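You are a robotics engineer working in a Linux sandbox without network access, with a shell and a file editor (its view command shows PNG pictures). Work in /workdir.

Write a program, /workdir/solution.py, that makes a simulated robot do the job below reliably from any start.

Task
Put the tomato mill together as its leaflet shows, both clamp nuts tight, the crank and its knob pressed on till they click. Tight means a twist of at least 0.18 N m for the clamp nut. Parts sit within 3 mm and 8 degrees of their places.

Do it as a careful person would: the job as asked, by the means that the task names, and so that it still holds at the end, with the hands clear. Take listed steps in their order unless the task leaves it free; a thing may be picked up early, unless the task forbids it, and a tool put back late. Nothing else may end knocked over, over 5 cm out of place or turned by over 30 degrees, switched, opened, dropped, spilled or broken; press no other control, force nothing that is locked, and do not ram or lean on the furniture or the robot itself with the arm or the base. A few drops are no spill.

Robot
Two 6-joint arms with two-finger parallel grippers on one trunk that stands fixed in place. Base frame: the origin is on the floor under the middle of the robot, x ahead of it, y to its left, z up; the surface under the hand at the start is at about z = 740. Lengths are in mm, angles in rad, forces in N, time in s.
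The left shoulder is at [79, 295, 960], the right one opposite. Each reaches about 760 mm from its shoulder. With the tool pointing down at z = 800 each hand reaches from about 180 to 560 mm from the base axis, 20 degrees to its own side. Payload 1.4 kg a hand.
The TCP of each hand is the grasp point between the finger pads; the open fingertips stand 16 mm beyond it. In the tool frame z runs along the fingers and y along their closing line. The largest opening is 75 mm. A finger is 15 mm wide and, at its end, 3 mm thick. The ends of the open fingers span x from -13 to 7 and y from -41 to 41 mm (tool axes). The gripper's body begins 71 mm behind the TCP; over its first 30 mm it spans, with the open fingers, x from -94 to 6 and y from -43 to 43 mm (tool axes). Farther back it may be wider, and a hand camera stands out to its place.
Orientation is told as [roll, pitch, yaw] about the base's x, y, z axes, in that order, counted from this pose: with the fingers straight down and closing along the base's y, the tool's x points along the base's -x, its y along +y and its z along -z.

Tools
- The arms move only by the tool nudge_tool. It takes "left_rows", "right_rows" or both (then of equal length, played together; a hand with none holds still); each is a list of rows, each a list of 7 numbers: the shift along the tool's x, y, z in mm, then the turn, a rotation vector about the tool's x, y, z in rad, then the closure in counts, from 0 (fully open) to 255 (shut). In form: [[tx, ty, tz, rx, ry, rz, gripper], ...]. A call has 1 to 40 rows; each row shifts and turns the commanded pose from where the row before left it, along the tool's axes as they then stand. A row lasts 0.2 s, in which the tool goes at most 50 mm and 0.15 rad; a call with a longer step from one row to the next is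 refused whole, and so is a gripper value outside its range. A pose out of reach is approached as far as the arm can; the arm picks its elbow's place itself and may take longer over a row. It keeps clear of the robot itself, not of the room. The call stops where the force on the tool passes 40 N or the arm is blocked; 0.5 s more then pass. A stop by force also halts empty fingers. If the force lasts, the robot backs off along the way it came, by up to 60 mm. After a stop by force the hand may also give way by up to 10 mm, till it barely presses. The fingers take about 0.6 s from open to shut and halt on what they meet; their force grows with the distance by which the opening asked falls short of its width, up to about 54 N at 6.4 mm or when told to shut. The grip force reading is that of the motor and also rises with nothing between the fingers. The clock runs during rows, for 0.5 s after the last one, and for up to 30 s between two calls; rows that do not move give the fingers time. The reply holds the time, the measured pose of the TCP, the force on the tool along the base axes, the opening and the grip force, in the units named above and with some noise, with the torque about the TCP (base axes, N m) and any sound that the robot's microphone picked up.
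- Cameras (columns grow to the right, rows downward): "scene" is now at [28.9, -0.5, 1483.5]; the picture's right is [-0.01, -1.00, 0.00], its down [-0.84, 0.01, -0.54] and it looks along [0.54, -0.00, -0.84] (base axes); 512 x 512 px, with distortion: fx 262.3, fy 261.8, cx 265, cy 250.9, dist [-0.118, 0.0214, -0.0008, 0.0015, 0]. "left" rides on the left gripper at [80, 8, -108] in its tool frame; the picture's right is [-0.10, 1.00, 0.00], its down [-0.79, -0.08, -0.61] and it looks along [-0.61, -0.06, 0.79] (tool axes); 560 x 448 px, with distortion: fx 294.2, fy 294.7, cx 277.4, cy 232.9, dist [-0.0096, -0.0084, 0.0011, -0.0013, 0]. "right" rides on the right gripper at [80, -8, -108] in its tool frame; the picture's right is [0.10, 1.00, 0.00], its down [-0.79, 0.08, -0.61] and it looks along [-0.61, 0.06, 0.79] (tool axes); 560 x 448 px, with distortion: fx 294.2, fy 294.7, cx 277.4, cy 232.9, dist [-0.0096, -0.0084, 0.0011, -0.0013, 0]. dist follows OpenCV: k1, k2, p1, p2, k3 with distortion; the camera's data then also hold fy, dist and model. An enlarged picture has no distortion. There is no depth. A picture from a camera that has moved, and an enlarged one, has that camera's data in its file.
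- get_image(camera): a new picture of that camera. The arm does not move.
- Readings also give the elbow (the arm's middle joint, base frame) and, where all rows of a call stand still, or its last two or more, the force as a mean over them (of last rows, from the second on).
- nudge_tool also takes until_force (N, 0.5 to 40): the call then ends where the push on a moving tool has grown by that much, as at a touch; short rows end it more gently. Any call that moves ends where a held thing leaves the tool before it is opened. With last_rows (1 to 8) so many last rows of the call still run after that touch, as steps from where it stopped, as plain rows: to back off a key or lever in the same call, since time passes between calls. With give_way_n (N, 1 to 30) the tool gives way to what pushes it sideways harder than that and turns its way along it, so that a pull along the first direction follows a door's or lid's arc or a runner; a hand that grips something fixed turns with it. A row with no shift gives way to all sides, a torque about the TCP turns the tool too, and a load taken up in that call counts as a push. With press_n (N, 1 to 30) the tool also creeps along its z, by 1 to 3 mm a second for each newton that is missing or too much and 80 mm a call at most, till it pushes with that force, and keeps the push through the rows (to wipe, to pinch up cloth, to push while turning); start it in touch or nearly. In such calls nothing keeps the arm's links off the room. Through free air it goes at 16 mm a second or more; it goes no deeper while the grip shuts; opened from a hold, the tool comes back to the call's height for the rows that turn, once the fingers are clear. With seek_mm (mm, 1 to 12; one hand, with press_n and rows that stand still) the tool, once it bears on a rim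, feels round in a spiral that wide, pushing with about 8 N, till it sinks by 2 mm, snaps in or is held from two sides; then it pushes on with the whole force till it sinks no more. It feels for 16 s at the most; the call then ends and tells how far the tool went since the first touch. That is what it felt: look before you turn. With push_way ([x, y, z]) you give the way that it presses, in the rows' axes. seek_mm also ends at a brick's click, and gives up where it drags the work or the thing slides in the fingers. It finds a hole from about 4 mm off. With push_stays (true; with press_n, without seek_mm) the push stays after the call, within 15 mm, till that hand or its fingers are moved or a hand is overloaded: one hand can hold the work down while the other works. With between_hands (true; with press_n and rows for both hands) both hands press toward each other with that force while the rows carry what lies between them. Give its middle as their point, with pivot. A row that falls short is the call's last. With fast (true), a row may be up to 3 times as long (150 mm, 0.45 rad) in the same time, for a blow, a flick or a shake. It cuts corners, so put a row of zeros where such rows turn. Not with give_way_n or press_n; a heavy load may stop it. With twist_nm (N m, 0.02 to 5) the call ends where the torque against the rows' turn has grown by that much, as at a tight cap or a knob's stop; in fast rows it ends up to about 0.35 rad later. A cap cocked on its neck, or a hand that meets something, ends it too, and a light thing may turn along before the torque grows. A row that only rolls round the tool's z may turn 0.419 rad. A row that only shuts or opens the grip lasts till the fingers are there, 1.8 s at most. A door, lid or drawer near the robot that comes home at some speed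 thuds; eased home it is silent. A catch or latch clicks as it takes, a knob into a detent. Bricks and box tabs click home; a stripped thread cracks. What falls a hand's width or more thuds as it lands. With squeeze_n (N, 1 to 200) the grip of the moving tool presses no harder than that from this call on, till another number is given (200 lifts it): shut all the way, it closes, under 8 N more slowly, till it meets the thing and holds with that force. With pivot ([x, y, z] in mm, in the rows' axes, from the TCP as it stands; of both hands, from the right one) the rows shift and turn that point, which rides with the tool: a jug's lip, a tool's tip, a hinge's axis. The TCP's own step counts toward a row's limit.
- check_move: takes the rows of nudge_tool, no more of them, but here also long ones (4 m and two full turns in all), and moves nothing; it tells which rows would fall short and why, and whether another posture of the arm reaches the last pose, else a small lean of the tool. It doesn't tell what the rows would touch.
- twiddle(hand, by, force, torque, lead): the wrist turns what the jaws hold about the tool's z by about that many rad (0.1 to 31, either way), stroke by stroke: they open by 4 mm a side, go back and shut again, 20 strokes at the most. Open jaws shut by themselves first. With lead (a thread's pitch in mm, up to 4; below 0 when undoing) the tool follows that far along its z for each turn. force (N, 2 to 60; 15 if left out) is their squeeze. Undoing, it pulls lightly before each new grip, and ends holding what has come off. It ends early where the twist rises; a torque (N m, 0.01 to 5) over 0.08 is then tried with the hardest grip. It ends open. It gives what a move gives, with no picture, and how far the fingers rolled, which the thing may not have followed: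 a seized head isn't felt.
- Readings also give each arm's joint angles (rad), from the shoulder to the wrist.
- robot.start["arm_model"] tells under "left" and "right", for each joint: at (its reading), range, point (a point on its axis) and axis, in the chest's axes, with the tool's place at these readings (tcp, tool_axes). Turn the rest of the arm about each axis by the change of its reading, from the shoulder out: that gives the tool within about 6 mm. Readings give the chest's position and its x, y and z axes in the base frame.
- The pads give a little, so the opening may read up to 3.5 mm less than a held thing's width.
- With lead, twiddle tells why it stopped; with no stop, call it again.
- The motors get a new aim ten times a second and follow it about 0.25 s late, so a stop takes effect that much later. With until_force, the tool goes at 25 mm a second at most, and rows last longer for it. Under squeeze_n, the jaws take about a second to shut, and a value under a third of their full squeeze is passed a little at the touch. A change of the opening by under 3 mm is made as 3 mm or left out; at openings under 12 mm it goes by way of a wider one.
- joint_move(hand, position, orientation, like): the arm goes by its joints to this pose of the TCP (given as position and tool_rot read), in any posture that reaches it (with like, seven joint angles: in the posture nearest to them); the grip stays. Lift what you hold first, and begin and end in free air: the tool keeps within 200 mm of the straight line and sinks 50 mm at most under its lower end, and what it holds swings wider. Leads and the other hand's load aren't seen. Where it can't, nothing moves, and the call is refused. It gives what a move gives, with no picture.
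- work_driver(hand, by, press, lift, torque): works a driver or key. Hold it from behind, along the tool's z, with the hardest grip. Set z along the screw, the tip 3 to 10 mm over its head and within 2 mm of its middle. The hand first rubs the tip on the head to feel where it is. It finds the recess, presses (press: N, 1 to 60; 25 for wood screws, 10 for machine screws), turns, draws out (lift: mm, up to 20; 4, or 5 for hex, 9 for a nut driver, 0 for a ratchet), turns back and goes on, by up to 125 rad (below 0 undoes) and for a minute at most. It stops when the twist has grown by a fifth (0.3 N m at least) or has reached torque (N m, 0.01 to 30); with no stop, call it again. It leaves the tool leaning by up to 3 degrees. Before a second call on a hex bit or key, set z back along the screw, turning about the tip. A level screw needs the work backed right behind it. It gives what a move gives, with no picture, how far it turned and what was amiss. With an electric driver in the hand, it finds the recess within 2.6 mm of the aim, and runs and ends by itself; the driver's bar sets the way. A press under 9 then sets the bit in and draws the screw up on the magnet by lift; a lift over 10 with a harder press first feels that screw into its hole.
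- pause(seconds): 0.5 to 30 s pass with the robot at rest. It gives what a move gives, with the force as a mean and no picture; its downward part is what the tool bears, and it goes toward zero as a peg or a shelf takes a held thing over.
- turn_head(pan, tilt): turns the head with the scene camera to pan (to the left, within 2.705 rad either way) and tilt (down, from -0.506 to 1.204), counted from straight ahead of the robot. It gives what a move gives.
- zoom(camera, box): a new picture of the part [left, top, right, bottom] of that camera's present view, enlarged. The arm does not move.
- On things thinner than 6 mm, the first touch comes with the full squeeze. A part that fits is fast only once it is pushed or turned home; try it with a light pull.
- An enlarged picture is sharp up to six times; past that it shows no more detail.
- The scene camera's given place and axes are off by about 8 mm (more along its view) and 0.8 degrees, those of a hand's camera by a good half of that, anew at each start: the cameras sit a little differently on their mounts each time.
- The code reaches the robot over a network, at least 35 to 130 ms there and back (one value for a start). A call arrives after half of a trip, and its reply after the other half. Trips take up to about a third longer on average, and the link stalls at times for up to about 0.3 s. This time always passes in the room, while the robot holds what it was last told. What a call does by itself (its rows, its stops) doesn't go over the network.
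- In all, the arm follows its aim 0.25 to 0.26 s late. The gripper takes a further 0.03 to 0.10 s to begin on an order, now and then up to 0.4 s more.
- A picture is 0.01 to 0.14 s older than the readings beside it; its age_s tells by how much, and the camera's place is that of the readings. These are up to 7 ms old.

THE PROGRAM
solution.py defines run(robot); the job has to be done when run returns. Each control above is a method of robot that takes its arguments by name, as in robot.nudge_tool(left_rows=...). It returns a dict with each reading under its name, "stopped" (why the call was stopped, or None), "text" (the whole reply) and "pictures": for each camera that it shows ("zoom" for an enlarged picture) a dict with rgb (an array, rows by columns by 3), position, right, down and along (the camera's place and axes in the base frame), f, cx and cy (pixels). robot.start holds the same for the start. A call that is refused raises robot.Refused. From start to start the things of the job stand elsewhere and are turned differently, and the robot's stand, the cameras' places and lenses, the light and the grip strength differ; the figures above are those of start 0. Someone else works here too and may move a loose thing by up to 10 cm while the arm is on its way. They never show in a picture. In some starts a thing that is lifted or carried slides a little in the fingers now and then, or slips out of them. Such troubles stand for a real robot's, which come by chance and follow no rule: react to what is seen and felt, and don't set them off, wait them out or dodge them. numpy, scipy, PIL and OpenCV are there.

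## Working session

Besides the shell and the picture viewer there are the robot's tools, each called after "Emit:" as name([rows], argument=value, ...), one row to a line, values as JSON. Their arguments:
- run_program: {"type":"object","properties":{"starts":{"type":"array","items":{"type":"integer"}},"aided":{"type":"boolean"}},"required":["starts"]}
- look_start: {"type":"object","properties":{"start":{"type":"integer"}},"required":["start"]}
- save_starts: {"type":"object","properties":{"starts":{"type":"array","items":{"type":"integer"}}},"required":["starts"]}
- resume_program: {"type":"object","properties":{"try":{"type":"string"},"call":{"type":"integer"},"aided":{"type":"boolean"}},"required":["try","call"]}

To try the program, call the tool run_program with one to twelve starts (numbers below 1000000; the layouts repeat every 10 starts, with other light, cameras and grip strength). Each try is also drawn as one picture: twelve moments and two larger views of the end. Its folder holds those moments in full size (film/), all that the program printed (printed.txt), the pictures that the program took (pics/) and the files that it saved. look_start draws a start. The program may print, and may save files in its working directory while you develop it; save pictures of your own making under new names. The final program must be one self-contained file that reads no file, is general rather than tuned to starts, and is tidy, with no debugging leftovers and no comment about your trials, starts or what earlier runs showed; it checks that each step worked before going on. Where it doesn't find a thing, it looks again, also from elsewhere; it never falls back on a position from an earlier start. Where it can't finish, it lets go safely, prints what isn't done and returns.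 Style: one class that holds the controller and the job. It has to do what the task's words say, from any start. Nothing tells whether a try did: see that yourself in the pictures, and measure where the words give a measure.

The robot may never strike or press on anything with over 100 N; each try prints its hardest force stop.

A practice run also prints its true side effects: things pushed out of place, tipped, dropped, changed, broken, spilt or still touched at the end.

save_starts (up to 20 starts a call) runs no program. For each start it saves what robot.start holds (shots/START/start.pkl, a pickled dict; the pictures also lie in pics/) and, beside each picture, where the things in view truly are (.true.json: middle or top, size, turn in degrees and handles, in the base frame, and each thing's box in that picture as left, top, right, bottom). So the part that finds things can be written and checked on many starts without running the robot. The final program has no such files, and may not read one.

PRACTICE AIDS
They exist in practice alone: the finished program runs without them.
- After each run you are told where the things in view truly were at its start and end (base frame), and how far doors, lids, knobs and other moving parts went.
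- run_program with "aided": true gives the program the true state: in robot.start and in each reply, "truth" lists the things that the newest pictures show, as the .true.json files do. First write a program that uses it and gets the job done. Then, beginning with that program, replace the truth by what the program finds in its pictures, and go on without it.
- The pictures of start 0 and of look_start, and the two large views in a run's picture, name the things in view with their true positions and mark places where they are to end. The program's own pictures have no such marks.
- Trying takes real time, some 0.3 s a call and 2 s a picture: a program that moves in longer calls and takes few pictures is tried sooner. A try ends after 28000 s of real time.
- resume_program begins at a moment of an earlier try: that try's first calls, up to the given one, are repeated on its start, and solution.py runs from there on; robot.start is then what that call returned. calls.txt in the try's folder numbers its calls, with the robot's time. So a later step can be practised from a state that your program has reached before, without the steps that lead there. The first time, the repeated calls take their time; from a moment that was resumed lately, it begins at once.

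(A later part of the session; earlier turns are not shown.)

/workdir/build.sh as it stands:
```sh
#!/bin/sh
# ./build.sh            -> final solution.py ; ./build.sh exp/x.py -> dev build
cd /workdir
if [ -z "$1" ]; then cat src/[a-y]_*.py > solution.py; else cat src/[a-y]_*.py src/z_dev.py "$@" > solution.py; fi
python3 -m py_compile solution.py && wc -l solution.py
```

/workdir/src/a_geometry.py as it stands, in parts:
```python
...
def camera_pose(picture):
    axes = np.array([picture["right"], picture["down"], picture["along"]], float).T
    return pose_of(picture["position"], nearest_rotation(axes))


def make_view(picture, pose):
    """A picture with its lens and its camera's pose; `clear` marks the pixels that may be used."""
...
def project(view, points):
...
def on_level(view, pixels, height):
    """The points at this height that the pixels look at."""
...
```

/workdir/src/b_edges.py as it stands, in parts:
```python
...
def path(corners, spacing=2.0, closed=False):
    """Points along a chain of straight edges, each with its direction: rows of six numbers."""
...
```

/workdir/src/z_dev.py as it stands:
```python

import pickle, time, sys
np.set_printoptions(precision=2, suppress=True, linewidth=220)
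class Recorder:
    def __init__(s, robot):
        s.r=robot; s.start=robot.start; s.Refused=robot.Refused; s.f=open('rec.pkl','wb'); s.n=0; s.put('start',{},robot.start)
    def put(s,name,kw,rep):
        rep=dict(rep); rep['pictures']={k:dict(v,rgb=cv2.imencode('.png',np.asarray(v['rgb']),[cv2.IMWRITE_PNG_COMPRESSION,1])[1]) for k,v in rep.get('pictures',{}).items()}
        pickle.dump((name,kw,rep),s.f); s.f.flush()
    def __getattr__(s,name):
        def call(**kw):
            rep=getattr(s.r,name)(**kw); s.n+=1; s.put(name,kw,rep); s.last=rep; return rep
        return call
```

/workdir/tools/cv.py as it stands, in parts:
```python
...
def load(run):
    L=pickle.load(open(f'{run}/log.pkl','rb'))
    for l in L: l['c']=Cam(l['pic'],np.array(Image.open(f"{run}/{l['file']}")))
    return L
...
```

Emit:
run_program(starts=[20,21,22,23,24,25,26,27,28,29], aided=true)

```text
start 20: the program ran to its end; ended at 28 s after 28 calls; force stops 0; side effects: none; picture: runs/008_start20/film.png
truly, at the start (base frame, mm): tomato mill bowl middle [571.0, 99.0, 805.0], turned -87.0 degrees; sieve disc middle [446.0, -146.0, 751.0], turned 96.0 degrees; mill paddle middle [654.0, -129.0, 789.0], turned 101.0 degrees; bridge bar middle [514.0, -254.0, 754.0], turned 5.0 degrees; bearing bush middle [421.0, -44.0, 748.0], turned 143.0 degrees; clamp nut middle [367.0, 111.0, 747.0], turned -132.0 degrees; clamp nut middle [289.0, 160.0, 747.0], turned -60.0 degrees; mill crank middle [288.0, 251.0, 753.0], turned -73.0 degrees; crank knob middle [387.0, 245.0, 760.0], turned -6.0 degrees; wooden rest middle [514.0, -254.0, 746.0], turned 5.0 degrees; mozzarella slice middle [457.0, 378.0, 754.0], turned -90.0 degrees; sausage slice middle [523.0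, 378.0, 754.0], turned -53.0 degrees; mozzarella slice middle [460.0, 442.0, 754.0], turned 90.0 degrees
truly, at the end (base frame, mm): tomato mill bowl middle [571.0, 99.0, 805.0], turned -87.0 degrees; sieve disc middle [446.0, -146.0, 751.0], turned 96.0 degrees; mill paddle middle [654.0, -129.0, 789.0], turned 101.0 degrees; bridge bar middle [514.0, -254.0, 754.0], turned 5.0 degrees; bearing bush middle [421.0, -44.0, 748.0], turned 143.0 degrees; clamp nut middle [367.0, 111.0, 747.0], turned -132.0 degrees; clamp nut middle [289.0, 160.0, 747.0], turned -60.0 degrees; mill crank middle [288.0, 251.0, 753.0], turned -73.0 degrees; crank knob middle [387.0, 245.0, 760.0], turned -6.0 degrees; wooden rest middle [514.0, -254.0, 746.0], turned 5.0 degrees; mozzarella slice middle [457.0, 378.0, 754.0], turned -90.0 degrees; sausage slice middle [523.0, 378.0, 754.0], turned -53.0 degrees; mozzarella slice middle [460.0, 442.0, 754.0], turned 90.0 degrees; leaflet middle [834.0, 47.0, 873.0], turned -90.0 degrees
 r t 2.6 cmd [ 595.79 -131.14  903.63] err [-5.29 -3.06 -7.03] rot [-0.44  1.86  0.04] F [-2.3, -0.5, -0.5] M [0.01, 0.02, 0.02] w 75.0 0.1 
3.9 [ 594.5 -133.2  891.4] [0.309, 1.14, 0.0, 0.435, 1.162, 1.625, 0.122] [4.6, 2.0, 0.9]
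5.2 [ 593.  -133.5  889.3] [0.309, 1.14, 0.0, 0.442, 1.161, 1.625, 0.122] [5.0, 2.2, 0.5]
6.4 [ 593.  -133.5  889.4] [0.309, 1.14, 0.0, 0.442, 1.161, 1.625, 0.122] [4.9, 1.4, 0.0]
8.2 [ 593.  -133.5  889.5] [0.309, 1.14, 0.0, 0.443, 1.161, 1.625, 0.122] [5.1, 2.2, -0.3]
12.0 [ 592.9 -133.4  889.7] [0.309, 1.138, 0.0, 0.443, 1.161, 1.625, 0.122] [4.3, 1.5, 0.2]
13.8 [ 592.8 -133.4  889.8] [0.309, 1.138, 0.0, 0.443, 1.161, 1.625, 0.122] [4.4, 1.4, 0.3]
 r t 16.3 cmd [ 496.44 -248.97  864.32] err [-2.64 -0.93 -4.62] rot [-0.35  0.67 -0.01] F [-4.5, -0.3, -1.0] M [-0.01, 0.03, -0.03] w 75.0 0.1 
17.6 [ 492.4 -249.9  859. ] [0.119, 0.723, 0.0, 1.307, 0.955, 1.566, -0.054] [-2.0, 0.2, -0.6]
18.9 [ 492.5 -249.9  859.1] [0.119, 0.723, 0.0, 1.306, 0.955, 1.566, -0.054] [-2.2, -0.5, -1.0]
20.2 [ 492.7 -249.9  859.2] [0.119, 0.723, 0.0, 1.306, 0.955, 1.566, -0.054] [-1.3, -0.7, -0.6]
21.9 [ 492.8 -249.8  859.4] [0.119, 0.723, 0.0, 1.306, 0.955, 1.566, -0.054] [-1.4, 0.2, -0.1]
25.7 [ 493.2 -249.7  859.7] [0.119, 0.723, 0.0, 1.304, 0.955, 1.566, -0.054] [-1.7, 0.4, -0.7]
27.5 [ 493.3 -249.7  859.8] [0.119, 0.723, 0.0, 1.304, 0.955, 1.566, -0.054] [-1.1, 0.4, -0.2]

start 21: the program ran to its end; ended at 30 s after 28 calls; force stops 0; side effects: none; picture: runs/008_start21/film.png
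truly, at the start (base frame, mm): tomato mill bowl middle [565.0, -22.0, 805.0], turned -88.0 degrees; sieve disc middle [353.0, -139.0, 751.0], turned 116.0 degrees; mill paddle middle [538.0, -247.0, 789.0], turned 84.0 degrees; bridge bar middle [568.0, -345.0, 754.0], turned 7.0 degrees; bearing bush middle [405.0, -15.0, 748.0], turned -21.0 degrees; clamp nut middle [656.0, 172.0, 747.0], turned 141.0 degrees; clamp nut middle [446.0, 154.0, 747.0], turned -166.0 degrees; mill crank middle [354.0, 222.0, 753.0], turned 169.0 degrees; crank knob middle [360.0, 104.0, 760.0], turned 58.0 degrees; mozzarella slice middle [457.0, 278.0, 754.0], turned -90.0 degrees; mozzarella slice middle [460.0, 342.0, 754.0], turned 90.0 degrees; sausage slice middle [523.0, 278.0, 754.0], turned -53.0 degrees; tomato half middle [526.0, 342.0, 756.0], turned 127.0 degrees; prep board middle [557.0, 310.0, 744.0], turned -90.0 degrees; sausage slice middle [589.0, 278.0, 754.0], turned -16.0 degrees; tomato half middle [592.0, 342.0, 756.0], turned 164.0 degrees
truly, at the end (base frame, mm): tomato mill bowl middle [565.0, -22.0, 805.0], turned -88.0 degrees; sieve disc middle [353.0, -139.0, 751.0], turned 116.0 degrees; mill paddle middle [538.0, -247.0, 789.0], turned 84.0 degrees; bridge bar middle [568.0, -345.0, 754.0], turned 7.0 degrees; bearing bush middle [405.0, -15.0, 748.0], turned -21.0 degrees; clamp nut middle [656.0, 172.0, 747.0], turned 141.0 degrees; clamp nut middle [446.0, 154.0, 747.0], turned -166.0 degrees; mill crank middle [354.0, 222.0, 753.0], turned 169.0 degrees; crank knob middle [360.0, 104.0, 760.0], turned 58.0 degrees; wooden rest middle [568.0, -345.0, 746.0], turned 7.0 degrees; mozzarella slice middle [457.0, 278.0, 754.0], turned -90.0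 degrees; mozzarella slice middle [460.0, 342.0, 754.0], turned 90.0 degrees; leaflet middle [807.0, -139.0, 873.0], turned -91.0 degrees; sausage slice middle [523.0, 278.0, 754.0], turned -53.0 degrees; tomato half middle [526.0, 342.0, 756.0], turned 127.0 degrees; prep board middle [557.0, 310.0, 744.0], turned -90.0 degrees
 r t 3.6 cmd [ 595.79 -131.14  903.63] err [4.51 2.34 8.57] rot [ 0.54 -1.63 -0.19] F [-5.3, -1.4, -0.8] M [0.01, -0.05, -0.03] w 75.0 0.1 
5.0 [ 595.7 -130.2  909.3] [0.314, 1.096, 0.0, 0.457, 1.147, 1.632, 0.129] [-5.8, -1.8, -1.3]
6.4 [ 596.8 -129.8  911.3] [0.314, 1.096, 0.0, 0.45, 1.147, 1.632, 0.129] [-4.0, -1.6, -0.9]
7.9 [ 596.9 -129.8  911.3] [0.314, 1.096, 0.0, 0.45, 1.147, 1.632, 0.129] [-3.4, -1.5, -0.1]
9.9 [ 597.  -129.8  911.3] [0.314, 1.096, 0.0, 0.449, 1.147, 1.632, 0.129] [-4.2, -1.1, -0.1]
13.8 [ 597.1 -129.9  911.4] [0.314, 1.096, 0.0, 0.449, 1.147, 1.632, 0.129] [-3.4, -1.7, -0.8]
15.7 [ 597.2 -129.9  911.4] [0.314, 1.098, 0.0, 0.447, 1.147, 1.632, 0.129] [-4.5, -1.4, -0.1]
 r t 18.0 cmd [ 496.44 -248.97  864.32] err [0.56 1.57 1.88] rot [-0.11 -0.05  0.18] F [4.0, 0.4, -1.2] M [0.02, -0.02, 0.05] w 75.0 0.1 
19.4 [ 497.7 -248.7  866.4] [0.119, 0.723, 0.0, 1.278, 0.967, 1.562, -0.056] [2.6, 1.3, 0.5]
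20.9 [ 497.6 -248.7  866.3] [0.119, 0.723, 0.0, 1.278, 0.967, 1.562, -0.056] [2.5, 0.1, 0.9]
22.2 [ 498.  -248.6  866.2] [0.119, 0.723, 0.0, 1.279, 0.965, 1.562, -0.056] [2.2, 1.0, 0.4]
24.1 [ 497.9 -248.6  866.1] [0.119, 0.723, 0.0, 1.279, 0.965, 1.562, -0.056] [1.9, 0.7, 0.6]
28.0 [ 497.7 -248.7  865.9] [0.119, 0.723, 0.0, 1.279, 0.965, 1.562, -0.056] [1.7, 0.8, 0.1]
29.9 [ 497.6 -248.7  865.9] [0.119, 0.723, 0.0, 1.281, 0.965, 1.562, -0.056] [1.3, 0.6, 0.4]

start 22: the program ran to its end; ended at 30 s after 28 calls; force stops 0; side effects: none; picture: runs/008_start22/film.png
truly, at the start (base frame, mm): tomato mill bowl middle [588.0, -84.0, 805.0], turned -86.0 degrees; sieve disc middle [398.0, -287.0, 751.0], turned 98.0 degrees; mill paddle middle [599.0, -290.0, 789.0], turned -1.0 degrees; bridge bar middle [542.0, -385.0, 754.0], turned -1.0 degrees; bearing bush middle [378.0, -44.0, 748.0], turned 45.0 degrees; clamp nut middle [309.0, -75.0, 747.0], turned 28.0 degrees; clamp nut middle [475.0, 127.0, 747.0], turned 161.0 degrees; mill crank middle [618.0, 133.0, 753.0], turned -30.0 degrees; crank knob middle [374.0, 198.0, 760.0], turned 27.0 degrees; mozzarella slice middle [457.0, 228.0, 754.0], turned -90.0 degrees; mozzarella slice middle [460.0, 292.0, 754.0], turned 90.0 degrees; sausage slice middle [523.0, 228.0, 754.0], turned -53.0 degrees; tomato half middle [526.0, 292.0, 756.0], turned 127.0 degrees; wooden rest middle [542.0, -385.0, 746.0], turned -1.0 degrees; prep board middle [557.0, 260.0, 744.0], turned -90.0 degrees
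truly, at the end (base frame, mm): tomato mill bowl middle [588.0, -84.0, 805.0], turned -86.0 degrees; sieve disc middle [398.0, -287.0, 751.0], turned 98.0 degrees; mill paddle middle [599.0, -290.0, 789.0], turned -1.0 degrees; bridge bar middle [542.0, -385.0, 754.0], turned -1.0 degrees; bearing bush middle [378.0, -44.0, 748.0], turned 45.0 degrees; clamp nut middle [309.0, -75.0, 747.0], turned 28.0 degrees; clamp nut middle [475.0, 127.0, 747.0], turned 161.0 degrees; mill crank middle [618.0, 133.0, 753.0], turned -30.0 degrees; crank knob middle [374.0, 198.0, 760.0], turned 27.0 degrees; wooden rest middle [542.0, -385.0, 746.0], turned -1.0 degrees; leaflet middle [824.0, -141.0, 873.0], turned -90.0 degrees; mozzarella slice middle [460.0, 292.0, 754.0], turned 90.0 degrees; sausage slice middle [523.0, 228.0, 754.0], turned -53.0 degrees; prep board middle [557.0, 260.0, 744.0], turned -90.0 degrees
 r t 3.2 cmd [ 595.79 -131.14  903.63] err [-0.49  0.54  2.57] rot [ 0.17 -0.07 -0.24] F [-3.0, -1.1, -1.4] M [0.03, -0.02, -0.03] w 75.0 0.0 
4.7 [ 595.4 -130.7  906.3] [0.312, 1.105, 0.0, 0.45, 1.152, 1.628, 0.131] [-2.9, -0.4, -0.7]
6.1 [ 595.4 -130.7  906.3] [0.312, 1.105, 0.0, 0.45, 1.152, 1.628, 0.131] [-1.9, -0.6, 0.0]
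7.5 [ 595.5 -130.7  906.3] [0.312, 1.105, 0.0, 0.45, 1.152, 1.628, 0.131] [-1.9, -1.7, -0.2]
9.5 [ 595.5 -130.8  906.4] [0.312, 1.105, 0.0, 0.449, 1.152, 1.628, 0.131] [-1.6, -0.4, 0.1]
13.5 [ 595.6 -130.8  906.4] [0.312, 1.105, 0.0, 0.449, 1.152, 1.628, 0.129] [-1.9, -0.5, -0.1]
15.4 [ 595.7 -130.9  906.5] [0.312, 1.105, 0.0, 0.449, 1.152, 1.628, 0.129] [-1.8, -1.4, -0.3]
 r t 17.9 cmd [ 496.44 -248.97  864.32] err [ 0.86  0.77 -0.12] rot [-0.17  0.29 -0.11] F [3.9, 0.8, 0.0] M [0.02, 0.02, -0.02] w 75.0 0.0 
19.4 [ 497.2 -248.7  864. ] [0.119, 0.728, 0.0, 1.278, 0.967, 1.564, -0.052] [0.9, -0.8, 0.0]
20.9 [ 497.2 -248.7  864. ] [0.119, 0.728, 0.0, 1.278, 0.967, 1.564, -0.052] [0.7, 0.4, -0.8]
22.3 [ 497.2 -248.7  864. ] [0.119, 0.728, 0.0, 1.278, 0.967, 1.564, -0.052] [0.9, 0.0, 0.0]
24.3 [ 497.1 -248.7  864. ] [0.119, 0.728, 0.0, 1.278, 0.967, 1.564, -0.052] [1.4, 0.4, 0.3]
28.2 [ 497.1 -248.7  864.1] [0.119, 0.728, 0.0, 1.278, 0.967, 1.564, -0.052] [1.5, 0.4, -0.2]
30.2 [ 497.1 -248.8  864.1] [0.119, 0.728, 0.0, 1.278, 0.967, 1.564, -0.052] [0.4, 0.1, -0.3]

start 23: the program ran to its end; ended at 29 s after 28 calls; force stops 0; side effects: none; picture: runs/008_start23/film.png
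truly, at the start (base frame, mm): tomato mill bowl middle [582.0, 24.0, 805.0], turned -90.0 degrees; sieve disc middle [356.0, -114.0, 751.0], turned -100.0 degrees; mill paddle middle [651.0, -195.0, 789.0], turned 110.0 degrees; bridge bar middle [456.0, -231.0, 754.0], turned -6.0 degrees; bearing bush middle [392.0, 41.0, 748.0], turned 104.0 degrees; clamp nut middle [420.0, -17.0, 747.0], turned 80.0 degrees; clamp nut middle [503.0, 220.0, 747.0], turned -34.0 degrees; mill crank middle [579.0, 225.0, 753.0], turned -80.0 degrees; crank knob middle [410.0, 213.0, 760.0], turned 64.0 degrees; wooden rest middle [456.0, -231.0, 746.0], turned -6.0 degrees; mozzarella slice middle [510.0, 392.0, 754.0], turned 90.0 degrees; mozzarella slice middle [507.0, 328.0, 754.0], turned -90.0 degrees; tomato half middle [576.0, 392.0, 756.0], turned 127.0 degrees
truly, at the end (base frame, mm): tomato mill bowl middle [582.0, 24.0, 805.0], turned -90.0 degrees; sieve disc middle [356.0, -114.0, 751.0], turned -100.0 degrees; mill paddle middle [651.0, -195.0, 789.0], turned 110.0 degrees; bridge bar middle [456.0, -231.0, 754.0], turned -6.0 degrees; bearing bush middle [392.0, 41.0, 748.0], turned 104.0 degrees; clamp nut middle [420.0, -17.0, 747.0], turned 80.0 degrees; clamp nut middle [503.0, 220.0, 747.0], turned -34.0 degrees; mill crank middle [579.0, 225.0, 753.0], turned -80.0 degrees; crank knob middle [410.0, 213.0, 760.0], turned 64.0 degrees; wooden rest middle [456.0, -231.0, 746.0], turned -6.0 degrees; leaflet middle [869.0, -131.0, 873.0], turned -90.0 degrees; mozzarella slice middle [510.0, 392.0, 754.0], turned 90.0 degrees; mozzarella slice middle [507.0, 328.0, 754.0], turned -90.0 degrees; tomato half middle [576.0, 392.0, 756.0], turned 127.0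 degrees
 r t 3.6 cmd [ 595.79 -131.14  903.63] err [ 3.91  3.24 15.87] rot [ 0.64 -2.14  0.1 ] F [1.4, 0.6, 0.0] M [-0.04, 0.0, -0.02] w 75.1 0.1 
4.9 [ 594.8 -129.   909.3] [0.316, 1.094, 0.0, 0.461, 1.147, 1.627, 0.127] [-5.6, -1.5, -0.5]
6.3 [ 596.1 -128.5  911.7] [0.316, 1.094, 0.0, 0.452, 1.147, 1.627, 0.127] [-4.6, -1.4, -1.4]
7.7 [ 596.1 -128.5  911.7] [0.316, 1.094, 0.0, 0.452, 1.147, 1.627, 0.127] [-4.6, -1.0, -0.6]
9.6 [ 596.2 -128.6  911.7] [0.316, 1.094, 0.0, 0.45, 1.147, 1.627, 0.126] [-3.3, -2.0, -1.5]
13.5 [ 596.4 -128.6  911.8] [0.316, 1.096, 0.0, 0.45, 1.147, 1.627, 0.126] [-4.5, -1.0, -0.7]
15.3 [ 596.5 -128.7  911.8] [0.316, 1.096, 0.0, 0.449, 1.147, 1.627, 0.126] [-3.8, -0.6, -0.4]
 r t 17.6 cmd [ 496.44 -248.97  864.32] err [0.36 0.17 0.48] rot [-0.42  0.13  0.02] F [3.8, 0.9, 0.6] M [-0.02, 0.07, 0.02] w 75.1 0.0 
18.9 [ 495.6 -249.1  863.3] [0.12, 0.724, 0.0, 1.288, 0.963, 1.569, -0.054] [3.2, 0.4, 0.8]
20.3 [ 494.7 -249.   862.4] [0.12, 0.724, 0.0, 1.292, 0.963, 1.564, -0.054] [1.0, 0.1, 0.4]
21.6 [ 494.7 -249.   862.4] [0.12, 0.724, 0.0, 1.292, 0.963, 1.564, -0.054] [0.5, 0.4, 0.2]
23.5 [ 494.7 -249.   862.4] [0.12, 0.723, 0.0, 1.292, 0.963, 1.564, -0.054] [0.9, 0.6, -0.6]
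27.4 [ 494.7 -249.1  862.4] [0.12, 0.723, 0.0, 1.292, 0.963, 1.564, -0.054] [0.7, 0.5, 1.0]
29.3 [ 494.7 -249.2  862.4] [0.119, 0.723, 0.0, 1.292, 0.963, 1.564, -0.054] [1.4, 0.3, 0.4]

start 24: the program ran to its end; ended at 29 s after 28 calls; force stops 0; side effects: none; picture: runs/008_start24/film.png
truly, at the start (base frame, mm): tomato mill bowl middle [513.0, 34.0, 805.0], turned -88.0 degrees; sieve disc middle [336.0, -205.0, 751.0], turned 138.0 degrees; mill paddle middle [559.0, -204.0, 789.0], turned 93.0 degrees; bridge bar middle [625.0, -309.0, 754.0], turned 11.0 degrees; bearing bush middle [362.0, 132.0, 748.0], turned 27.0 degrees; clamp nut middle [261.0, 102.0, 747.0], turned 179.0 degrees; clamp nut middle [329.0, -12.0, 747.0], turned 25.0 degrees; mill crank middle [530.0, 234.0, 753.0], turned 95.0 degrees; crank knob middle [424.0, 242.0, 760.0], turned 149.0 degrees; mozzarella slice middle [457.0, 328.0, 754.0], turned -90.0 degrees; mozzarella slice middle [460.0, 392.0, 754.0], turned 90.0 degrees; tomato half middle [526.0, 392.0, 756.0], turned 127.0 degrees; prep board middle [557.0, 360.0, 744.0], turned -90.0 degrees
truly, at the end (base frame, mm): tomato mill bowl middle [513.0, 34.0, 805.0], turned -88.0 degrees; sieve disc middle [336.0, -205.0, 751.0], turned 138.0 degrees; mill paddle middle [559.0, -204.0, 789.0], turned 93.0 degrees; bridge bar middle [625.0, -309.0, 754.0], turned 11.0 degrees; bearing bush middle [362.0, 132.0, 748.0], turned 27.0 degrees; clamp nut middle [261.0, 102.0, 747.0], turned 179.0 degrees; clamp nut middle [329.0, -12.0, 747.0], turned 25.0 degrees; mill crank middle [530.0, 234.0, 753.0], turned 95.0 degrees; crank knob middle [424.0, 242.0, 760.0], turned 149.0 degrees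; wooden rest middle [625.0, -309.0, 746.0], turned 11.0 degrees; mozzarella slice middle [457.0, 328.0, 754.0], turned -90.0 degrees; leaflet middle [805.0, -21.0, 873.0], turned -96.0 degrees; mozzarella slice middle [460.0, 392.0, 754.0], turned 90.0 degrees; tomato half middle [526.0, 392.0, 756.0], turned 127.0 degrees; prep board middle [557.0, 360.0, 744.0], turned -90.0 degrees
 r t 4.0 cmd [ 595.79 -131.14  903.63] err [-5.29 -2.16 -5.43] rot [-0.3   1.65  0.31] F [3.6, 1.4, 1.9] M [0.03, 0.09, 0.0] w 75.0 0.0 
5.5 [ 593.4 -132.2  899.8] [0.311, 1.11, 0.0, 0.461, 1.152, 1.621, 0.12] [3.5, 1.1, 0.0]
6.8 [ 593.1 -132.3  899.3] [0.311, 1.11, 0.0, 0.463, 1.152, 1.621, 0.12] [2.8, 0.1, 0.9]
8.2 [ 593.  -132.3  899.3] [0.311, 1.11, 0.0, 0.464, 1.152, 1.623, 0.12] [3.6, 1.7, 0.5]
10.0 [ 593.1 -132.2  899.2] [0.311, 1.11, 0.0, 0.464, 1.152, 1.623, 0.12] [3.9, 1.2, 0.7]
13.8 [ 592.9 -132.2  899.2] [0.311, 1.108, 0.0, 0.466, 1.152, 1.623, 0.12] [3.3, 0.2, 0.3]
15.6 [ 592.9 -132.2  899.1] [0.311, 1.108, 0.0, 0.466, 1.152, 1.623, 0.12] [3.5, 0.8, 0.4]
 r t 17.9 cmd [ 496.44 -248.97  864.32] err [ -6.24   1.97 -11.72] rot [-0.37  1.42 -0.05] F [-1.9, 0.2, -0.8] M [0.03, -0.05, -0.01] w 75.0 0.1 
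19.2 [ 494.  -246.8  857.3] [0.126, 0.733, 0.0, 1.295, 0.955, 1.567, -0.047] [-3.9, -0.4, -0.5]
20.5 [ 496.6 -246.4  860. ] [0.126, 0.733, 0.0, 1.286, 0.956, 1.566, -0.047] [1.1, 0.7, -0.7]
21.9 [ 496.6 -246.4  860.1] [0.126, 0.733, 0.0, 1.286, 0.956, 1.566, -0.047] [-0.4, 0.5, -0.5]
23.7 [ 496.7 -246.4  860.2] [0.126, 0.733, 0.0, 1.286, 0.956, 1.566, -0.047] [0.2, 0.8, -0.2]
27.5 [ 496.8 -246.5  860.3] [0.126, 0.733, 0.0, 1.286, 0.956, 1.566, -0.047] [0.2, 0.5, -0.7]
29.4 [ 496.8 -246.5  860.4] [0.126, 0.731, 0.0, 1.286, 0.956, 1.566, -0.047] [-0.1, 0.9, -0.3]

start 25: the program ran to its end; ended at 28 s after 28 calls; force stops 0; side effects: none; picture: runs/008_start25/film.png
truly, at the start (base frame, mm): tomato mill bowl middle [582.0, 74.0, 805.0], turned -90.0 degrees; sieve disc middle [497.0, -145.0, 751.0], turned -3.0 degrees; mill paddle middle [642.0, -142.0, 789.0], turned 105.0 degrees; bridge bar middle [528.0, -260.0, 754.0], turned 12.0 degrees; bearing bush middle [326.0, 221.0, 748.0], turned 157.0 degrees; clamp nut middle [426.0, -23.0, 747.0], turned -63.0 degrees; clamp nut middle [554.0, 261.0, 747.0], turned 21.0 degrees; mill crank middle [321.0, 142.0, 753.0], turned 41.0 degrees; crank knob middle [435.0, 239.0, 760.0], turned 33.0 degrees; wooden rest middle [528.0, -260.0, 746.0], turned 12.0 degrees; mozzarella slice middle [507.0, 378.0, 754.0], turned -90.0 degrees; mozzarella slice middle [510.0, 442.0, 754.0], turned 90.0 degrees; sausage slice middle [573.0, 378.0, 754.0], turned -53.0 degrees
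truly, at the end (base frame, mm): tomato mill bowl middle [582.0, 74.0, 805.0], turned -90.0 degrees; sieve disc middle [497.0, -145.0, 751.0], turned -3.0 degrees; mill paddle middle [642.0, -142.0, 789.0], turned 105.0 degrees; bridge bar middle [528.0, -260.0, 754.0], turned 12.0 degrees; bearing bush middle [326.0, 221.0, 748.0], turned 157.0 degrees; clamp nut middle [426.0, -23.0, 747.0], turned -63.0 degrees; clamp nut middle [554.0, 261.0, 747.0], turned 21.0 degrees; mill crank middle [321.0, 142.0, 753.0], turned 41.0 degrees; crank knob middle [435.0, 239.0, 760.0], turned 33.0 degrees; wooden rest middle [528.0, -260.0, 746.0], turned 12.0 degrees; mozzarella slice middle [507.0, 378.0, 754.0], turned -90.0 degrees; mozzarella slice middle [510.0, 442.0, 754.0], turned 90.0 degrees; sausage slice middle [573.0, 378.0, 754.0], turned -53.0 degrees
 r t 2.6 cmd [ 595.79 -131.14  903.63] err [1.91 0.14 7.27] rot [ 0.65 -1.03 -0.09] F [-6.9, -2.7, -0.9] M [0.02, -0.05, 0.02] w 75.0 0.1 
4.0 [ 595.5 -131.7  906.9] [0.311, 1.093, 0.0, 0.473, 1.14, 1.625, 0.126] [-5.4, -2.0, -2.2]
5.4 [ 596.6 -131.6  905.4] [0.311, 1.103, 0.0, 0.457, 1.143, 1.627, 0.127] [2.4, 0.4, 0.7]
6.7 [ 596.6 -131.6  905.4] [0.311, 1.103, 0.0, 0.459, 1.143, 1.627, 0.127] [2.5, 0.7, 0.5]
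8.6 [ 596.5 -131.5  905.2] [0.311, 1.103, 0.0, 0.459, 1.143, 1.627, 0.127] [1.7, 0.0, 0.8]
12.4 [ 596.4 -131.5  905. ] [0.311, 1.103, 0.0, 0.459, 1.143, 1.627, 0.127] [1.8, 0.5, 0.2]
14.3 [ 596.3 -131.4  904.9] [0.311, 1.103, 0.0, 0.459, 1.143, 1.627, 0.127] [2.7, 0.4, 0.1]
 r t 16.5 cmd [ 496.44 -248.97  864.32] err [3.36 0.87 3.48] rot [-0.2  -0.47 -0.25] F [3.1, 0.1, 1.1] M [0.02, 0.03, -0.02] w 75.0 0.0 
17.9 [ 497.1 -248.2  865.7] [0.122, 0.721, 0.0, 1.283, 0.963, 1.567, -0.049] [2.6, 1.3, 0.9]
19.2 [ 497.  -248.2  865.6] [0.12, 0.721, 0.0, 1.283, 0.963, 1.567, -0.049] [2.4, 0.6, 0.4]
20.5 [ 496.9 -248.2  865.5] [0.12, 0.721, 0.0, 1.283, 0.963, 1.567, -0.049] [2.3, 0.6, -0.2]
22.4 [ 496.8 -248.3  865.4] [0.12, 0.721, 0.0, 1.285, 0.963, 1.567, -0.049] [2.4, -0.1, 0.0]
26.3 [ 496.6 -248.3  865.3] [0.12, 0.721, 0.0, 1.285, 0.963, 1.567, -0.049] [2.3, -0.3, 0.8]
28.1 [ 496.5 -248.4  865. ] [0.12, 0.721, 0.0, 1.285, 0.963, 1.567, -0.049] [2.4, 1.1, 0.4]

start 26: the program ran to its end; ended at 28 s after 28 calls; force stops 0; side effects: none; picture: runs/008_start26/film.png
truly, at the start (base frame, mm): tomato mill bowl middle [561.0, -27.0, 805.0], turned -91.0 degrees; sieve disc middle [321.0, -267.0, 751.0], turned 54.0 degrees; mill paddle middle [579.0, -245.0, 789.0], turned -15.0 degrees; bridge bar middle [554.0, -357.0, 754.0], turned 7.0 degrees; bearing bush middle [374.0, -96.0, 748.0], turned 47.0 degrees; clamp nut middle [433.0, 182.0, 747.0], turned -14.0 degrees; clamp nut middle [331.0, 168.0, 747.0], turned 14.0 degrees; mill crank middle [549.0, 189.0, 753.0], turned 138.0 degrees; crank knob middle [361.0, 38.0, 760.0], turned -49.0 degrees; mozzarella slice middle [457.0, 278.0, 754.0], turned -90.0 degrees; mozzarella slice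 middle [460.0, 342.0, 754.0], turned 90.0 degrees; sausage slice middle [523.0, 278.0, 754.0], turned -53.0 degrees; tomato half middle [526.0, 342.0, 756.0], turned 127.0 degrees; prep board middle [557.0, 310.0, 744.0], turned -90.0 degrees; sausage slice middle [589.0, 278.0, 754.0], turned -16.0 degrees; tomato half middle [592.0, 342.0, 756.0], turned 164.0 degrees
truly, at the end (base frame, mm): tomato mill bowl middle [561.0, -27.0, 805.0], turned -91.0 degrees; sieve disc middle [321.0, -267.0, 751.0], turned 54.0 degrees; mill paddle middle [579.0, -245.0, 789.0], turned -15.0 degrees; bridge bar middle [554.0, -357.0, 754.0], turned 7.0 degrees; bearing bush middle [374.0, -96.0, 748.0], turned 47.0 degrees; clamp nut middle [433.0, 182.0, 747.0], turned -14.0 degrees; clamp nut middle [331.0, 168.0, 747.0], turned 14.0 degrees; mill crank middle [549.0, 189.0, 753.0], turned 138.0 degrees; crank knob middle [361.0, 38.0, 760.0], turned -49.0 degrees; wooden rest middle [554.0, -357.0, 746.0], turned 7.0 degrees; mozzarella slice middle [457.0, 278.0, 754.0], turned -90.0 degrees; mozzarella slice middle [460.0, 342.0, 754.0], turned 90.0 degrees; leaflet middle [806.0, -131.0, 873.0], turned -93.0 degrees; sausage slice middle [523.0, 278.0, 754.0], turned -53.0 degrees; tomato half middle [526.0, 342.0, 756.0], turned 127.0 degrees; prep board middle [557.0, 310.0, 744.0], turned -90.0 degrees
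 r t 3.2 cmd [ 595.79 -131.14  903.63] err [0.21 2.04 1.77] rot [ 0.24 -0.17 -0.11] F [-2.9, -2.2, -0.3] M [0.02, -0.01, -0.03] w 75.0 0.0 
4.5 [ 596.  -129.1  905.4] [0.316, 1.11, 0.0, 0.443, 1.15, 1.628, 0.131] [-2.8, 0.0, -0.1]
5.8 [ 596.1 -129.2  905.5] [0.316, 1.11, 0.0, 0.443, 1.15, 1.628, 0.131] [-2.0, -1.2, -0.3]
7.0 [ 596.1 -129.2  905.5] [0.316, 1.11, 0.0, 0.443, 1.15, 1.628, 0.131] [-2.7, 0.0, -0.7]
8.8 [ 596.2 -129.2  905.6] [0.316, 1.11, 0.0, 0.442, 1.15, 1.628, 0.131] [-2.7, -0.1, -0.5]
12.7 [ 596.3 -129.3  905.7] [0.316, 1.112, 0.0, 0.442, 1.15, 1.628, 0.131] [-1.7, -0.5, -0.1]
14.4 [ 596.4 -129.3  905.7] [0.316, 1.112, 0.0, 0.442, 1.15, 1.628, 0.131] [-2.5, 0.2, -1.2]
 r t 16.6 cmd [ 496.44 -248.97  864.32] err [ 0.16 -0.13 -1.52] rot [-0.31  0.15 -0.31] F [2.3, 0.3, 0.4] M [-0.05, 0.02, -0.03] w 75.0 0.1 
17.9 [ 496.6 -249.2  862.8] [0.119, 0.726, 0.0, 1.288, 0.958, 1.567, -0.051] [1.9, 0.0, -0.3]
19.2 [ 496.5 -249.2  862.8] [0.119, 0.726, 0.0, 1.288, 0.958, 1.567, -0.051] [1.1, 0.5, 0.4]
20.5 [ 496.5 -249.2  862.8] [0.119, 0.724, 0.0, 1.288, 0.958, 1.567, -0.051] [2.1, 0.6, 0.4]
22.3 [ 496.4 -249.3  862.8] [0.119, 0.724, 0.0, 1.288, 0.958, 1.567, -0.051] [1.0, 0.5, 0.4]
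26.1 [ 496.4 -249.3  862.8] [0.119, 0.724, 0.0, 1.288, 0.958, 1.567, -0.051] [1.2, 0.0, -0.5]
27.9 [ 496.3 -249.3  862.8] [0.119, 0.724, 0.0, 1.288, 0.958, 1.567, -0.051] [2.6, -0.9, 0.4]

start 27: the program ran to its end; ended at 30 s after 28 calls; force stops 0; side effects: none; picture: runs/008_start27/film.png
truly, at the start (base frame, mm): tomato mill bowl middle [532.0, 74.0, 805.0], turned -90.0 degrees; sieve disc middle [460.0, -149.0, 751.0], turned 1.0 degrees; mill paddle middle [594.0, -140.0, 789.0], turned 94.0 degrees; bridge bar middle [503.0, -265.0, 754.0], turned -6.0 degrees; bearing bush middle [330.0, 104.0, 748.0], turned -74.0 degrees; clamp nut middle [645.0, 276.0, 747.0], turned -99.0 degrees; clamp nut middle [575.0, 254.0, 747.0], turned 171.0 degrees; mill crank middle [464.0, 294.0, 753.0], turned -28.0 degrees; crank knob middle [375.0, 231.0, 760.0], turned 8.0 degrees; wooden rest middle [503.0, -265.0, 746.0], turned -6.0 degrees; mozzarella slice middle [457.0, 378.0, 754.0], turned -90.0 degrees; mozzarella slice middle [460.0, 442.0, 754.0], turned 90.0 degrees; sausage slice middle [523.0, 378.0, 754.0], turned -53.0 degrees; tomato half middle [526.0, 442.0, 756.0], turned 127.0 degrees; prep board middle [557.0, 410.0, 744.0], turned -90.0 degrees; sausage slice middle [589.0, 378.0, 754.0], turned -16.0 degrees
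truly, at the end (base frame, mm): tomato mill bowl middle [532.0, 74.0, 805.0], turned -90.0 degrees; sieve disc middle [460.0, -149.0, 751.0], turned 1.0 degrees; mill paddle middle [594.0, -140.0, 789.0], turned 94.0 degrees; bridge bar middle [503.0, -265.0, 754.0], turned -6.0 degrees; bearing bush middle [330.0, 104.0, 748.0], turned -74.0 degrees; clamp nut middle [645.0, 276.0, 747.0], turned -99.0 degrees; clamp nut middle [575.0, 254.0, 747.0], turned 171.0 degrees; mill crank middle [464.0, 294.0, 753.0], turned -28.0 degrees; crank knob middle [375.0, 231.0, 760.0], turned 8.0 degrees; wooden rest middle [503.0, -265.0, 746.0], turned -6.0 degrees; mozzarella slice middle [457.0, 378.0, 754.0], turned -90.0 degrees; mozzarella slice middle [460.0, 442.0, 754.0], turned 90.0 degrees; sausage slice middle [523.0, 378.0, 754.0], turned -53.0 degrees; tomato half middle [526.0, 442.0, 756.0], turned 127.0 degrees; prep board middle [557.0, 410.0, 744.0], turned -90.0 degrees; sausage slice middle [589.0, 378.0, 754.0], turned -16.0 degrees
 r t 2.6 cmd [ 595.79 -131.14  903.63] err [-3.49 -3.86 -4.43] rot [-0.25  0.79  0.15] F [4.3, 1.4, 0.9] M [0.03, 0.1, 0.0] w 75.0 0.0 
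4.1 [ 592.7 -134.6  898. ] [0.309, 1.077, 0.0, 0.534, 1.11, 1.627, 0.119] [3.9, 1.1, 0.8]
5.5 [ 592.6 -134.6  898. ] [0.309, 1.077, 0.0, 0.534, 1.11, 1.627, 0.119] [3.1, 1.0, 0.4]
7.0 [ 592.6 -134.5  897.9] [0.309, 1.077, 0.0, 0.536, 1.11, 1.627, 0.119] [4.0, 0.4, 0.3]
8.9 [ 592.5 -134.5  897.9] [0.309, 1.077, 0.0, 0.536, 1.11, 1.627, 0.119] [2.6, 1.3, 0.6]
12.8 [ 592.4 -134.5  897.8] [0.309, 1.077, 0.0, 0.538, 1.11, 1.627, 0.119] [3.0, 1.1, 1.5]
14.8 [ 592.3 -134.5  897.7] [0.309, 1.075, 0.0, 0.538, 1.108, 1.627, 0.119] [4.2, 0.1, 1.2]
 r t 17.1 cmd [ 496.44 -248.97  864.32] err [-6.64 -1.03 -4.42] rot [-0.31  0.79 -0.12] F [-4.1, -0.7, 0.0] M [0.01, -0.01, 0.03] w 75.0 0.0 
18.6 [ 489.2 -250.3  859.5] [0.119, 0.709, 0.0, 1.33, 0.944, 1.564, -0.052] [-1.7, -0.6, -0.5]
20.1 [ 489.3 -250.3  859.7] [0.119, 0.709, 0.0, 1.33, 0.944, 1.564, -0.052] [-1.8, -0.7, -1.1]
21.5 [ 489.4 -250.3  859.8] [0.119, 0.709, 0.0, 1.33, 0.944, 1.564, -0.052] [-1.2, -0.2, -0.3]
23.4 [ 489.6 -250.3  859.9] [0.119, 0.709, 0.0, 1.33, 0.944, 1.564, -0.052] [-0.9, -0.7, -1.0]
27.4 [ 490.1 -250.   860.2] [0.119, 0.707, 0.0, 1.328, 0.944, 1.564, -0.052] [-1.3, -0.1, -0.7]
29.4 [ 490.3 -250.   860.4] [0.119, 0.707, 0.0, 1.328, 0.944, 1.564, -0.052] [-0.4, -0.6, -0.6]

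start 28: the program ran to its end; ended at 29 s after 28 calls; force stops 0; side effects: none; picture: runs/008_start28/film.png
truly, at the start (base frame, mm): tomato mill bowl middle [546.0, 24.0, 805.0], turned -98.0 degrees; sieve disc middle [304.0, -207.0, 751.0], turned 6.0 degrees; mill paddle middle [651.0, -219.0, 789.0], turned -1.0 degrees; bridge bar middle [500.0, -315.0, 754.0], turned -10.0 degrees; bearing bush middle [367.0, 46.0, 748.0], turned 6.0 degrees; clamp nut middle [349.0, 98.0, 747.0], turned 57.0 degrees; clamp nut middle [382.0, -113.0, 747.0], turned -53.0 degrees; mill crank middle [603.0, 227.0, 753.0], turned -39.0 degrees; crank knob middle [269.0, 97.0, 760.0], turned -65.0 degrees; wooden rest middle [500.0, -315.0, 746.0], turned -10.0 degrees; mozzarella slice middle [457.0, 328.0, 754.0], turned -90.0 degrees; sausage slice middle [523.0, 328.0, 754.0], turned -53.0 degrees; mozzarella slice middle [460.0, 392.0, 754.0], turned 90.0 degrees
truly, at the end (base frame, mm): tomato mill bowl middle [546.0, 24.0, 805.0], turned -98.0 degrees; sieve disc middle [304.0, -207.0, 751.0], turned 6.0 degrees; mill paddle middle [651.0, -219.0, 789.0], turned -1.0 degrees; bridge bar middle [500.0, -315.0, 754.0], turned -10.0 degrees; bearing bush middle [367.0, 46.0, 748.0], turned 6.0 degrees; clamp nut middle [349.0, 98.0, 747.0], turned 57.0 degrees; clamp nut middle [382.0, -113.0, 747.0], turned -53.0 degrees; mill crank middle [603.0, 227.0, 753.0], turned -39.0 degrees; crank knob middle [269.0, 97.0, 760.0], turned -65.0 degrees; wooden rest middle [500.0, -315.0, 746.0], turned -10.0 degrees; leaflet middle [830.0, -43.0, 873.0], turned -89.0 degrees; mozzarella slice middle [457.0, 328.0, 754.0], turned -90.0 degrees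; sausage slice middle [523.0, 328.0, 754.0], turned -53.0 degrees; mozzarella slice middle [460.0, 392.0, 754.0], turned 90.0 degrees
 r t 3.0 cmd [ 595.79 -131.14  903.63] err [-0.69  3.14  2.47] rot [ 0.23 -0.11  0.01] F [-2.1, -0.6, -0.4] M [0.04, -0.01, 0.0] w 75.0 0.1 
4.4 [ 595.2 -128.   906.2] [0.318, 1.11, 0.0, 0.438, 1.157, 1.628, 0.133] [-2.6, -0.2, -1.3]
5.8 [ 595.3 -128.1  906.3] [0.318, 1.11, 0.0, 0.438, 1.157, 1.628, 0.133] [-2.6, -0.9, -0.1]
7.2 [ 595.3 -128.1  906.3] [0.318, 1.112, 0.0, 0.438, 1.157, 1.628, 0.133] [-2.3, -0.2, -0.6]
9.0 [ 595.4 -128.2  906.3] [0.318, 1.112, 0.0, 0.438, 1.157, 1.628, 0.133] [-3.0, -0.1, 0.1]
12.9 [ 595.5 -128.3  906.3] [0.318, 1.112, 0.0, 0.436, 1.157, 1.628, 0.133] [-1.8, -1.0, -1.5]
14.8 [ 595.6 -128.4  906.4] [0.318, 1.112, 0.0, 0.436, 1.157, 1.628, 0.133] [-1.7, -1.3, 0.3]
 r t 17.0 cmd [ 496.44 -248.97  864.32] err [-1.24 -1.13 -3.72] rot [-0.26  0.16 -0.24] F [1.7, 0.2, 0.2] M [0.02, 0.01, 0.01] w 75.0 0.1 
18.4 [ 495.2 -250.1  860.6] [0.119, 0.721, 0.0, 1.304, 0.946, 1.566, -0.052] [1.4, -0.7, 0.6]
19.8 [ 495.1 -250.2  860.6] [0.119, 0.721, 0.0, 1.304, 0.946, 1.566, -0.052] [1.0, 1.3, 0.6]
21.3 [ 495.1 -250.2  860.6] [0.119, 0.721, 0.0, 1.304, 0.946, 1.566, -0.052] [1.1, -0.5, 0.4]
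23.1 [ 495.  -250.2  860.6] [0.117, 0.721, 0.0, 1.306, 0.946, 1.566, -0.052] [1.5, 0.2, -0.6]
27.0 [ 495.  -250.3  860.6] [0.117, 0.721, 0.0, 1.306, 0.946, 1.566, -0.052] [1.4, 0.8, 0.6]
28.9 [ 494.9 -250.4  860.6] [0.117, 0.719, 0.0, 1.306, 0.946, 1.566, -0.052] [1.8, 0.8, -0.1]

start 29: the program ran to its end; ended at 29 s after 28 calls; force stops 0; side effects: none; picture: runs/008_start29/film.png
truly, at the start (base frame, mm): tomato mill bowl middle [532.0, 24.0, 805.0], turned -90.0 degrees; sieve disc middle [343.0, -8.0, 751.0], turned -178.0 degrees; mill paddle middle [526.0, -206.0, 789.0], turned -8.0 degrees; bridge bar middle [496.0, -324.0, 754.0], turned -3.0 degrees; bearing bush middle [388.0, 170.0, 748.0], turned -128.0 degrees; clamp nut middle [624.0, 254.0, 747.0], turned 15.0 degrees; clamp nut middle [339.0, 222.0, 747.0], turned -80.0 degrees; mill crank middle [463.0, 213.0, 753.0], turned -29.0 degrees; crank knob middle [623.0, -160.0, 760.0], turned -121.0 degrees; mozzarella slice middle [457.0, 328.0, 754.0], turned -90.0 degrees; mozzarella slice middle [460.0, 392.0, 754.0], turned 90.0 degrees; sausage slice middle [523.0, 328.0, 754.0], turned -53.0 degrees; wooden rest middle [496.0, -324.0, 746.0], turned -3.0 degrees; tomato half middle [526.0, 392.0, 756.0], turned 127.0 degrees; prep board middle [557.0, 360.0, 744.0], turned -90.0 degrees; sausage slice middle [589.0, 328.0, 754.0], turned -16.0 degrees
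truly, at the end (base frame, mm): tomato mill bowl middle [532.0, 24.0, 805.0], turned -90.0 degrees; sieve disc middle [343.0, -8.0, 751.0], turned -178.0 degrees; mill paddle middle [526.0, -206.0, 789.0], turned -8.0 degrees; bridge bar middle [496.0, -324.0, 754.0], turned -3.0 degrees; bearing bush middle [388.0, 170.0, 748.0], turned -128.0 degrees; clamp nut middle [624.0, 254.0, 747.0], turned 15.0 degrees; clamp nut middle [339.0, 222.0, 747.0], turned -80.0 degrees; mill crank middle [463.0, 213.0, 753.0], turned -29.0 degrees; crank knob middle [623.0, -160.0, 760.0], turned -121.0 degrees; wooden rest middle [496.0, -324.0, 746.0], turned -3.0 degrees; mozzarella slice middle [457.0, 328.0, 754.0], turned -90.0 degrees; mozzarella slice middle [460.0, 392.0, 754.0], turned 90.0 degrees; sausage slice middle [523.0, 328.0, 754.0], turned -53.0 degrees; leaflet middle [831.0, -26.0, 873.0], turned -90.0 degrees; tomato half middle [526.0, 392.0, 756.0], turned 127.0 degrees; prep board middle [557.0, 360.0, 744.0], turned -90.0 degrees
 r t 3.4 cmd [ 595.79 -131.14  903.63] err [3.21 1.34 6.87] rot [ 0.5  -1.06 -0.34] F [-3.7, -1.1, -0.4] M [0.04, -0.03, -0.06] w 75.0 0.1 
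4.8 [ 596.1 -130.7  910.3] [0.312, 1.098, 0.0, 0.449, 1.152, 1.63, 0.133] [-5.1, -1.7, -1.0]
6.2 [ 597.6 -130.2  913. ] [0.312, 1.098, 0.0, 0.44, 1.152, 1.63, 0.133] [-4.2, -1.2, -1.0]
7.5 [ 597.6 -130.2  913. ] [0.312, 1.1, 0.0, 0.438, 1.152, 1.63, 0.133] [-3.9, -2.2, -1.2]
9.4 [ 597.7 -130.2  913. ] [0.312, 1.1, 0.0, 0.438, 1.152, 1.63, 0.133] [-4.0, -2.1, -0.8]
13.2 [ 597.9 -130.2  913. ] [0.312, 1.1, 0.0, 0.436, 1.152, 1.63, 0.133] [-3.5, -0.9, -1.0]
15.1 [ 597.9 -130.2  913. ] [0.312, 1.1, 0.0, 0.436, 1.152, 1.63, 0.133] [-3.9, -2.0, -1.0]
 r t 17.4 cmd [ 496.44 -248.97  864.32] err [0.56 1.27 2.18] rot [-0.27  0.57 -0.12] F [1.0, 0.1, 0.9] M [-0.03, 0.02, 0.03] w 75.0 0.1 
18.8 [ 498.1 -248.   864.9] [0.12, 0.731, 0.0, 1.269, 0.972, 1.566, -0.051] [3.8, 0.5, 0.7]
20.1 [ 495.8 -248.4  862.9] [0.12, 0.731, 0.0, 1.278, 0.97, 1.566, -0.051] [2.8, 0.7, 0.0]
21.5 [ 495.7 -248.4  862.8] [0.12, 0.731, 0.0, 1.278, 0.97, 1.566, -0.051] [3.9, 0.2, 0.9]
23.3 [ 495.6 -248.5  862.8] [0.12, 0.73, 0.0, 1.279, 0.97, 1.566, -0.051] [3.9, 0.5, 0.4]
27.2 [ 495.4 -248.5  862.7] [0.12, 0.73, 0.0, 1.279, 0.97, 1.566, -0.051] [2.8, 1.2, -0.5]
29.0 [ 495.4 -248.5  862.7] [0.12, 0.73, 0.0, 1.279, 0.97, 1.566, -0.051] [2.5, 0.5, 0.4]
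```

```bash
cd /workdir && chmod +x build.sh && ./build.sh exp/d1.py && cat > tmp/dr.py <<'E'
import sys; sys.path.insert(0,'tools')
from dv import *
for s in range(20,30):
    L=pickle.load(open(f'runs/008_start{s}/log.pkl','rb')); o=[]
    V=[make_view(dict(l['pic'],rgb=np.array(Image.open(f'runs/008_start{s}/'+l['file']))),camera_pose(l['pic'])) for l in L]
    for a,b in[(0,5),(1,5),(2,5),(7,12),(8,12),(9,12)]:
        g=[V[k].rgb.mean(2).astype(np.uint8) for k in(a,b)]
        m=np.zeros_like(g[0]); m[20:170]=1
        p=cv2.goodFeaturesToTrack(g[1],60,.02,8,mask=m); q,st,_=cv2.calcOpticalFlowPyrLK(g[1],g[0],p,None,maxLevel=4)
        d=q[:,0]-project(V[a],on_level(V[b],p[:,0],745)); o.append(np.median(d[st[:,0]>0],0).round(1))
    print(s,*o)
E
python3 tmp/dr.py
```

```text
594 solution.py
20 [  2.3 -59.4] [ 0.  -6.1] [ 0.1 -0. ] [-14.4  41.5] [-0.1 -0. ] [-0.2 -0.1]
21 [-1.4 49.1] [-0.1  2.9] [-0.2 -0.2] [  6.3 -61.4] [-0.1 -0.1] [-0.2  0. ]
22 [-0.4  0.1] [-0.3  0.1] [-0.2  0.1] [-0.3  0.6] [-0.   0.1] [0.2 0.5]
23 [ 1.2 60.6] [ 0.3 16.4] [-0.1 -0.2] [-10.5 -40.2] [0.1 8.1] [-0.  -0.1]
24 [ -5.8 -57.3] [ 0.1 -0.2] [0.2 0.2] [-4.3 57.3] [-1.   0.9] [-0.3  0.4]
25 [-3.2 51. ] [-0.6  6. ] [ 0.2 -0.1] [ 12.9 -41.9] [0.1 0. ] [-0.  0.]
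26 [-0.3 -0.1] [-0.2  0. ] [-0.2 -0. ] [-0.1  0.1] [-0.1  0.1] [-0.1  0.1]
27 [ -1.2 -31.6] [ 0.1 -0.2] [0.2 0.1] [-0.2 -0.1] [-0.1  0.1] [-0.1 -0. ]
28 [-0.2 -0.2] [-0.1 -0.1] [-0.2 -0.1] [-0.1  0.3] [-0.1  0.2] [0.1 0. ]
29 [-0.7 48. ] [-1.  31.7] [-0.1 -0.3] [ 10.7 -83.2] [-0.1 -1.2] [-0.  0.]
```

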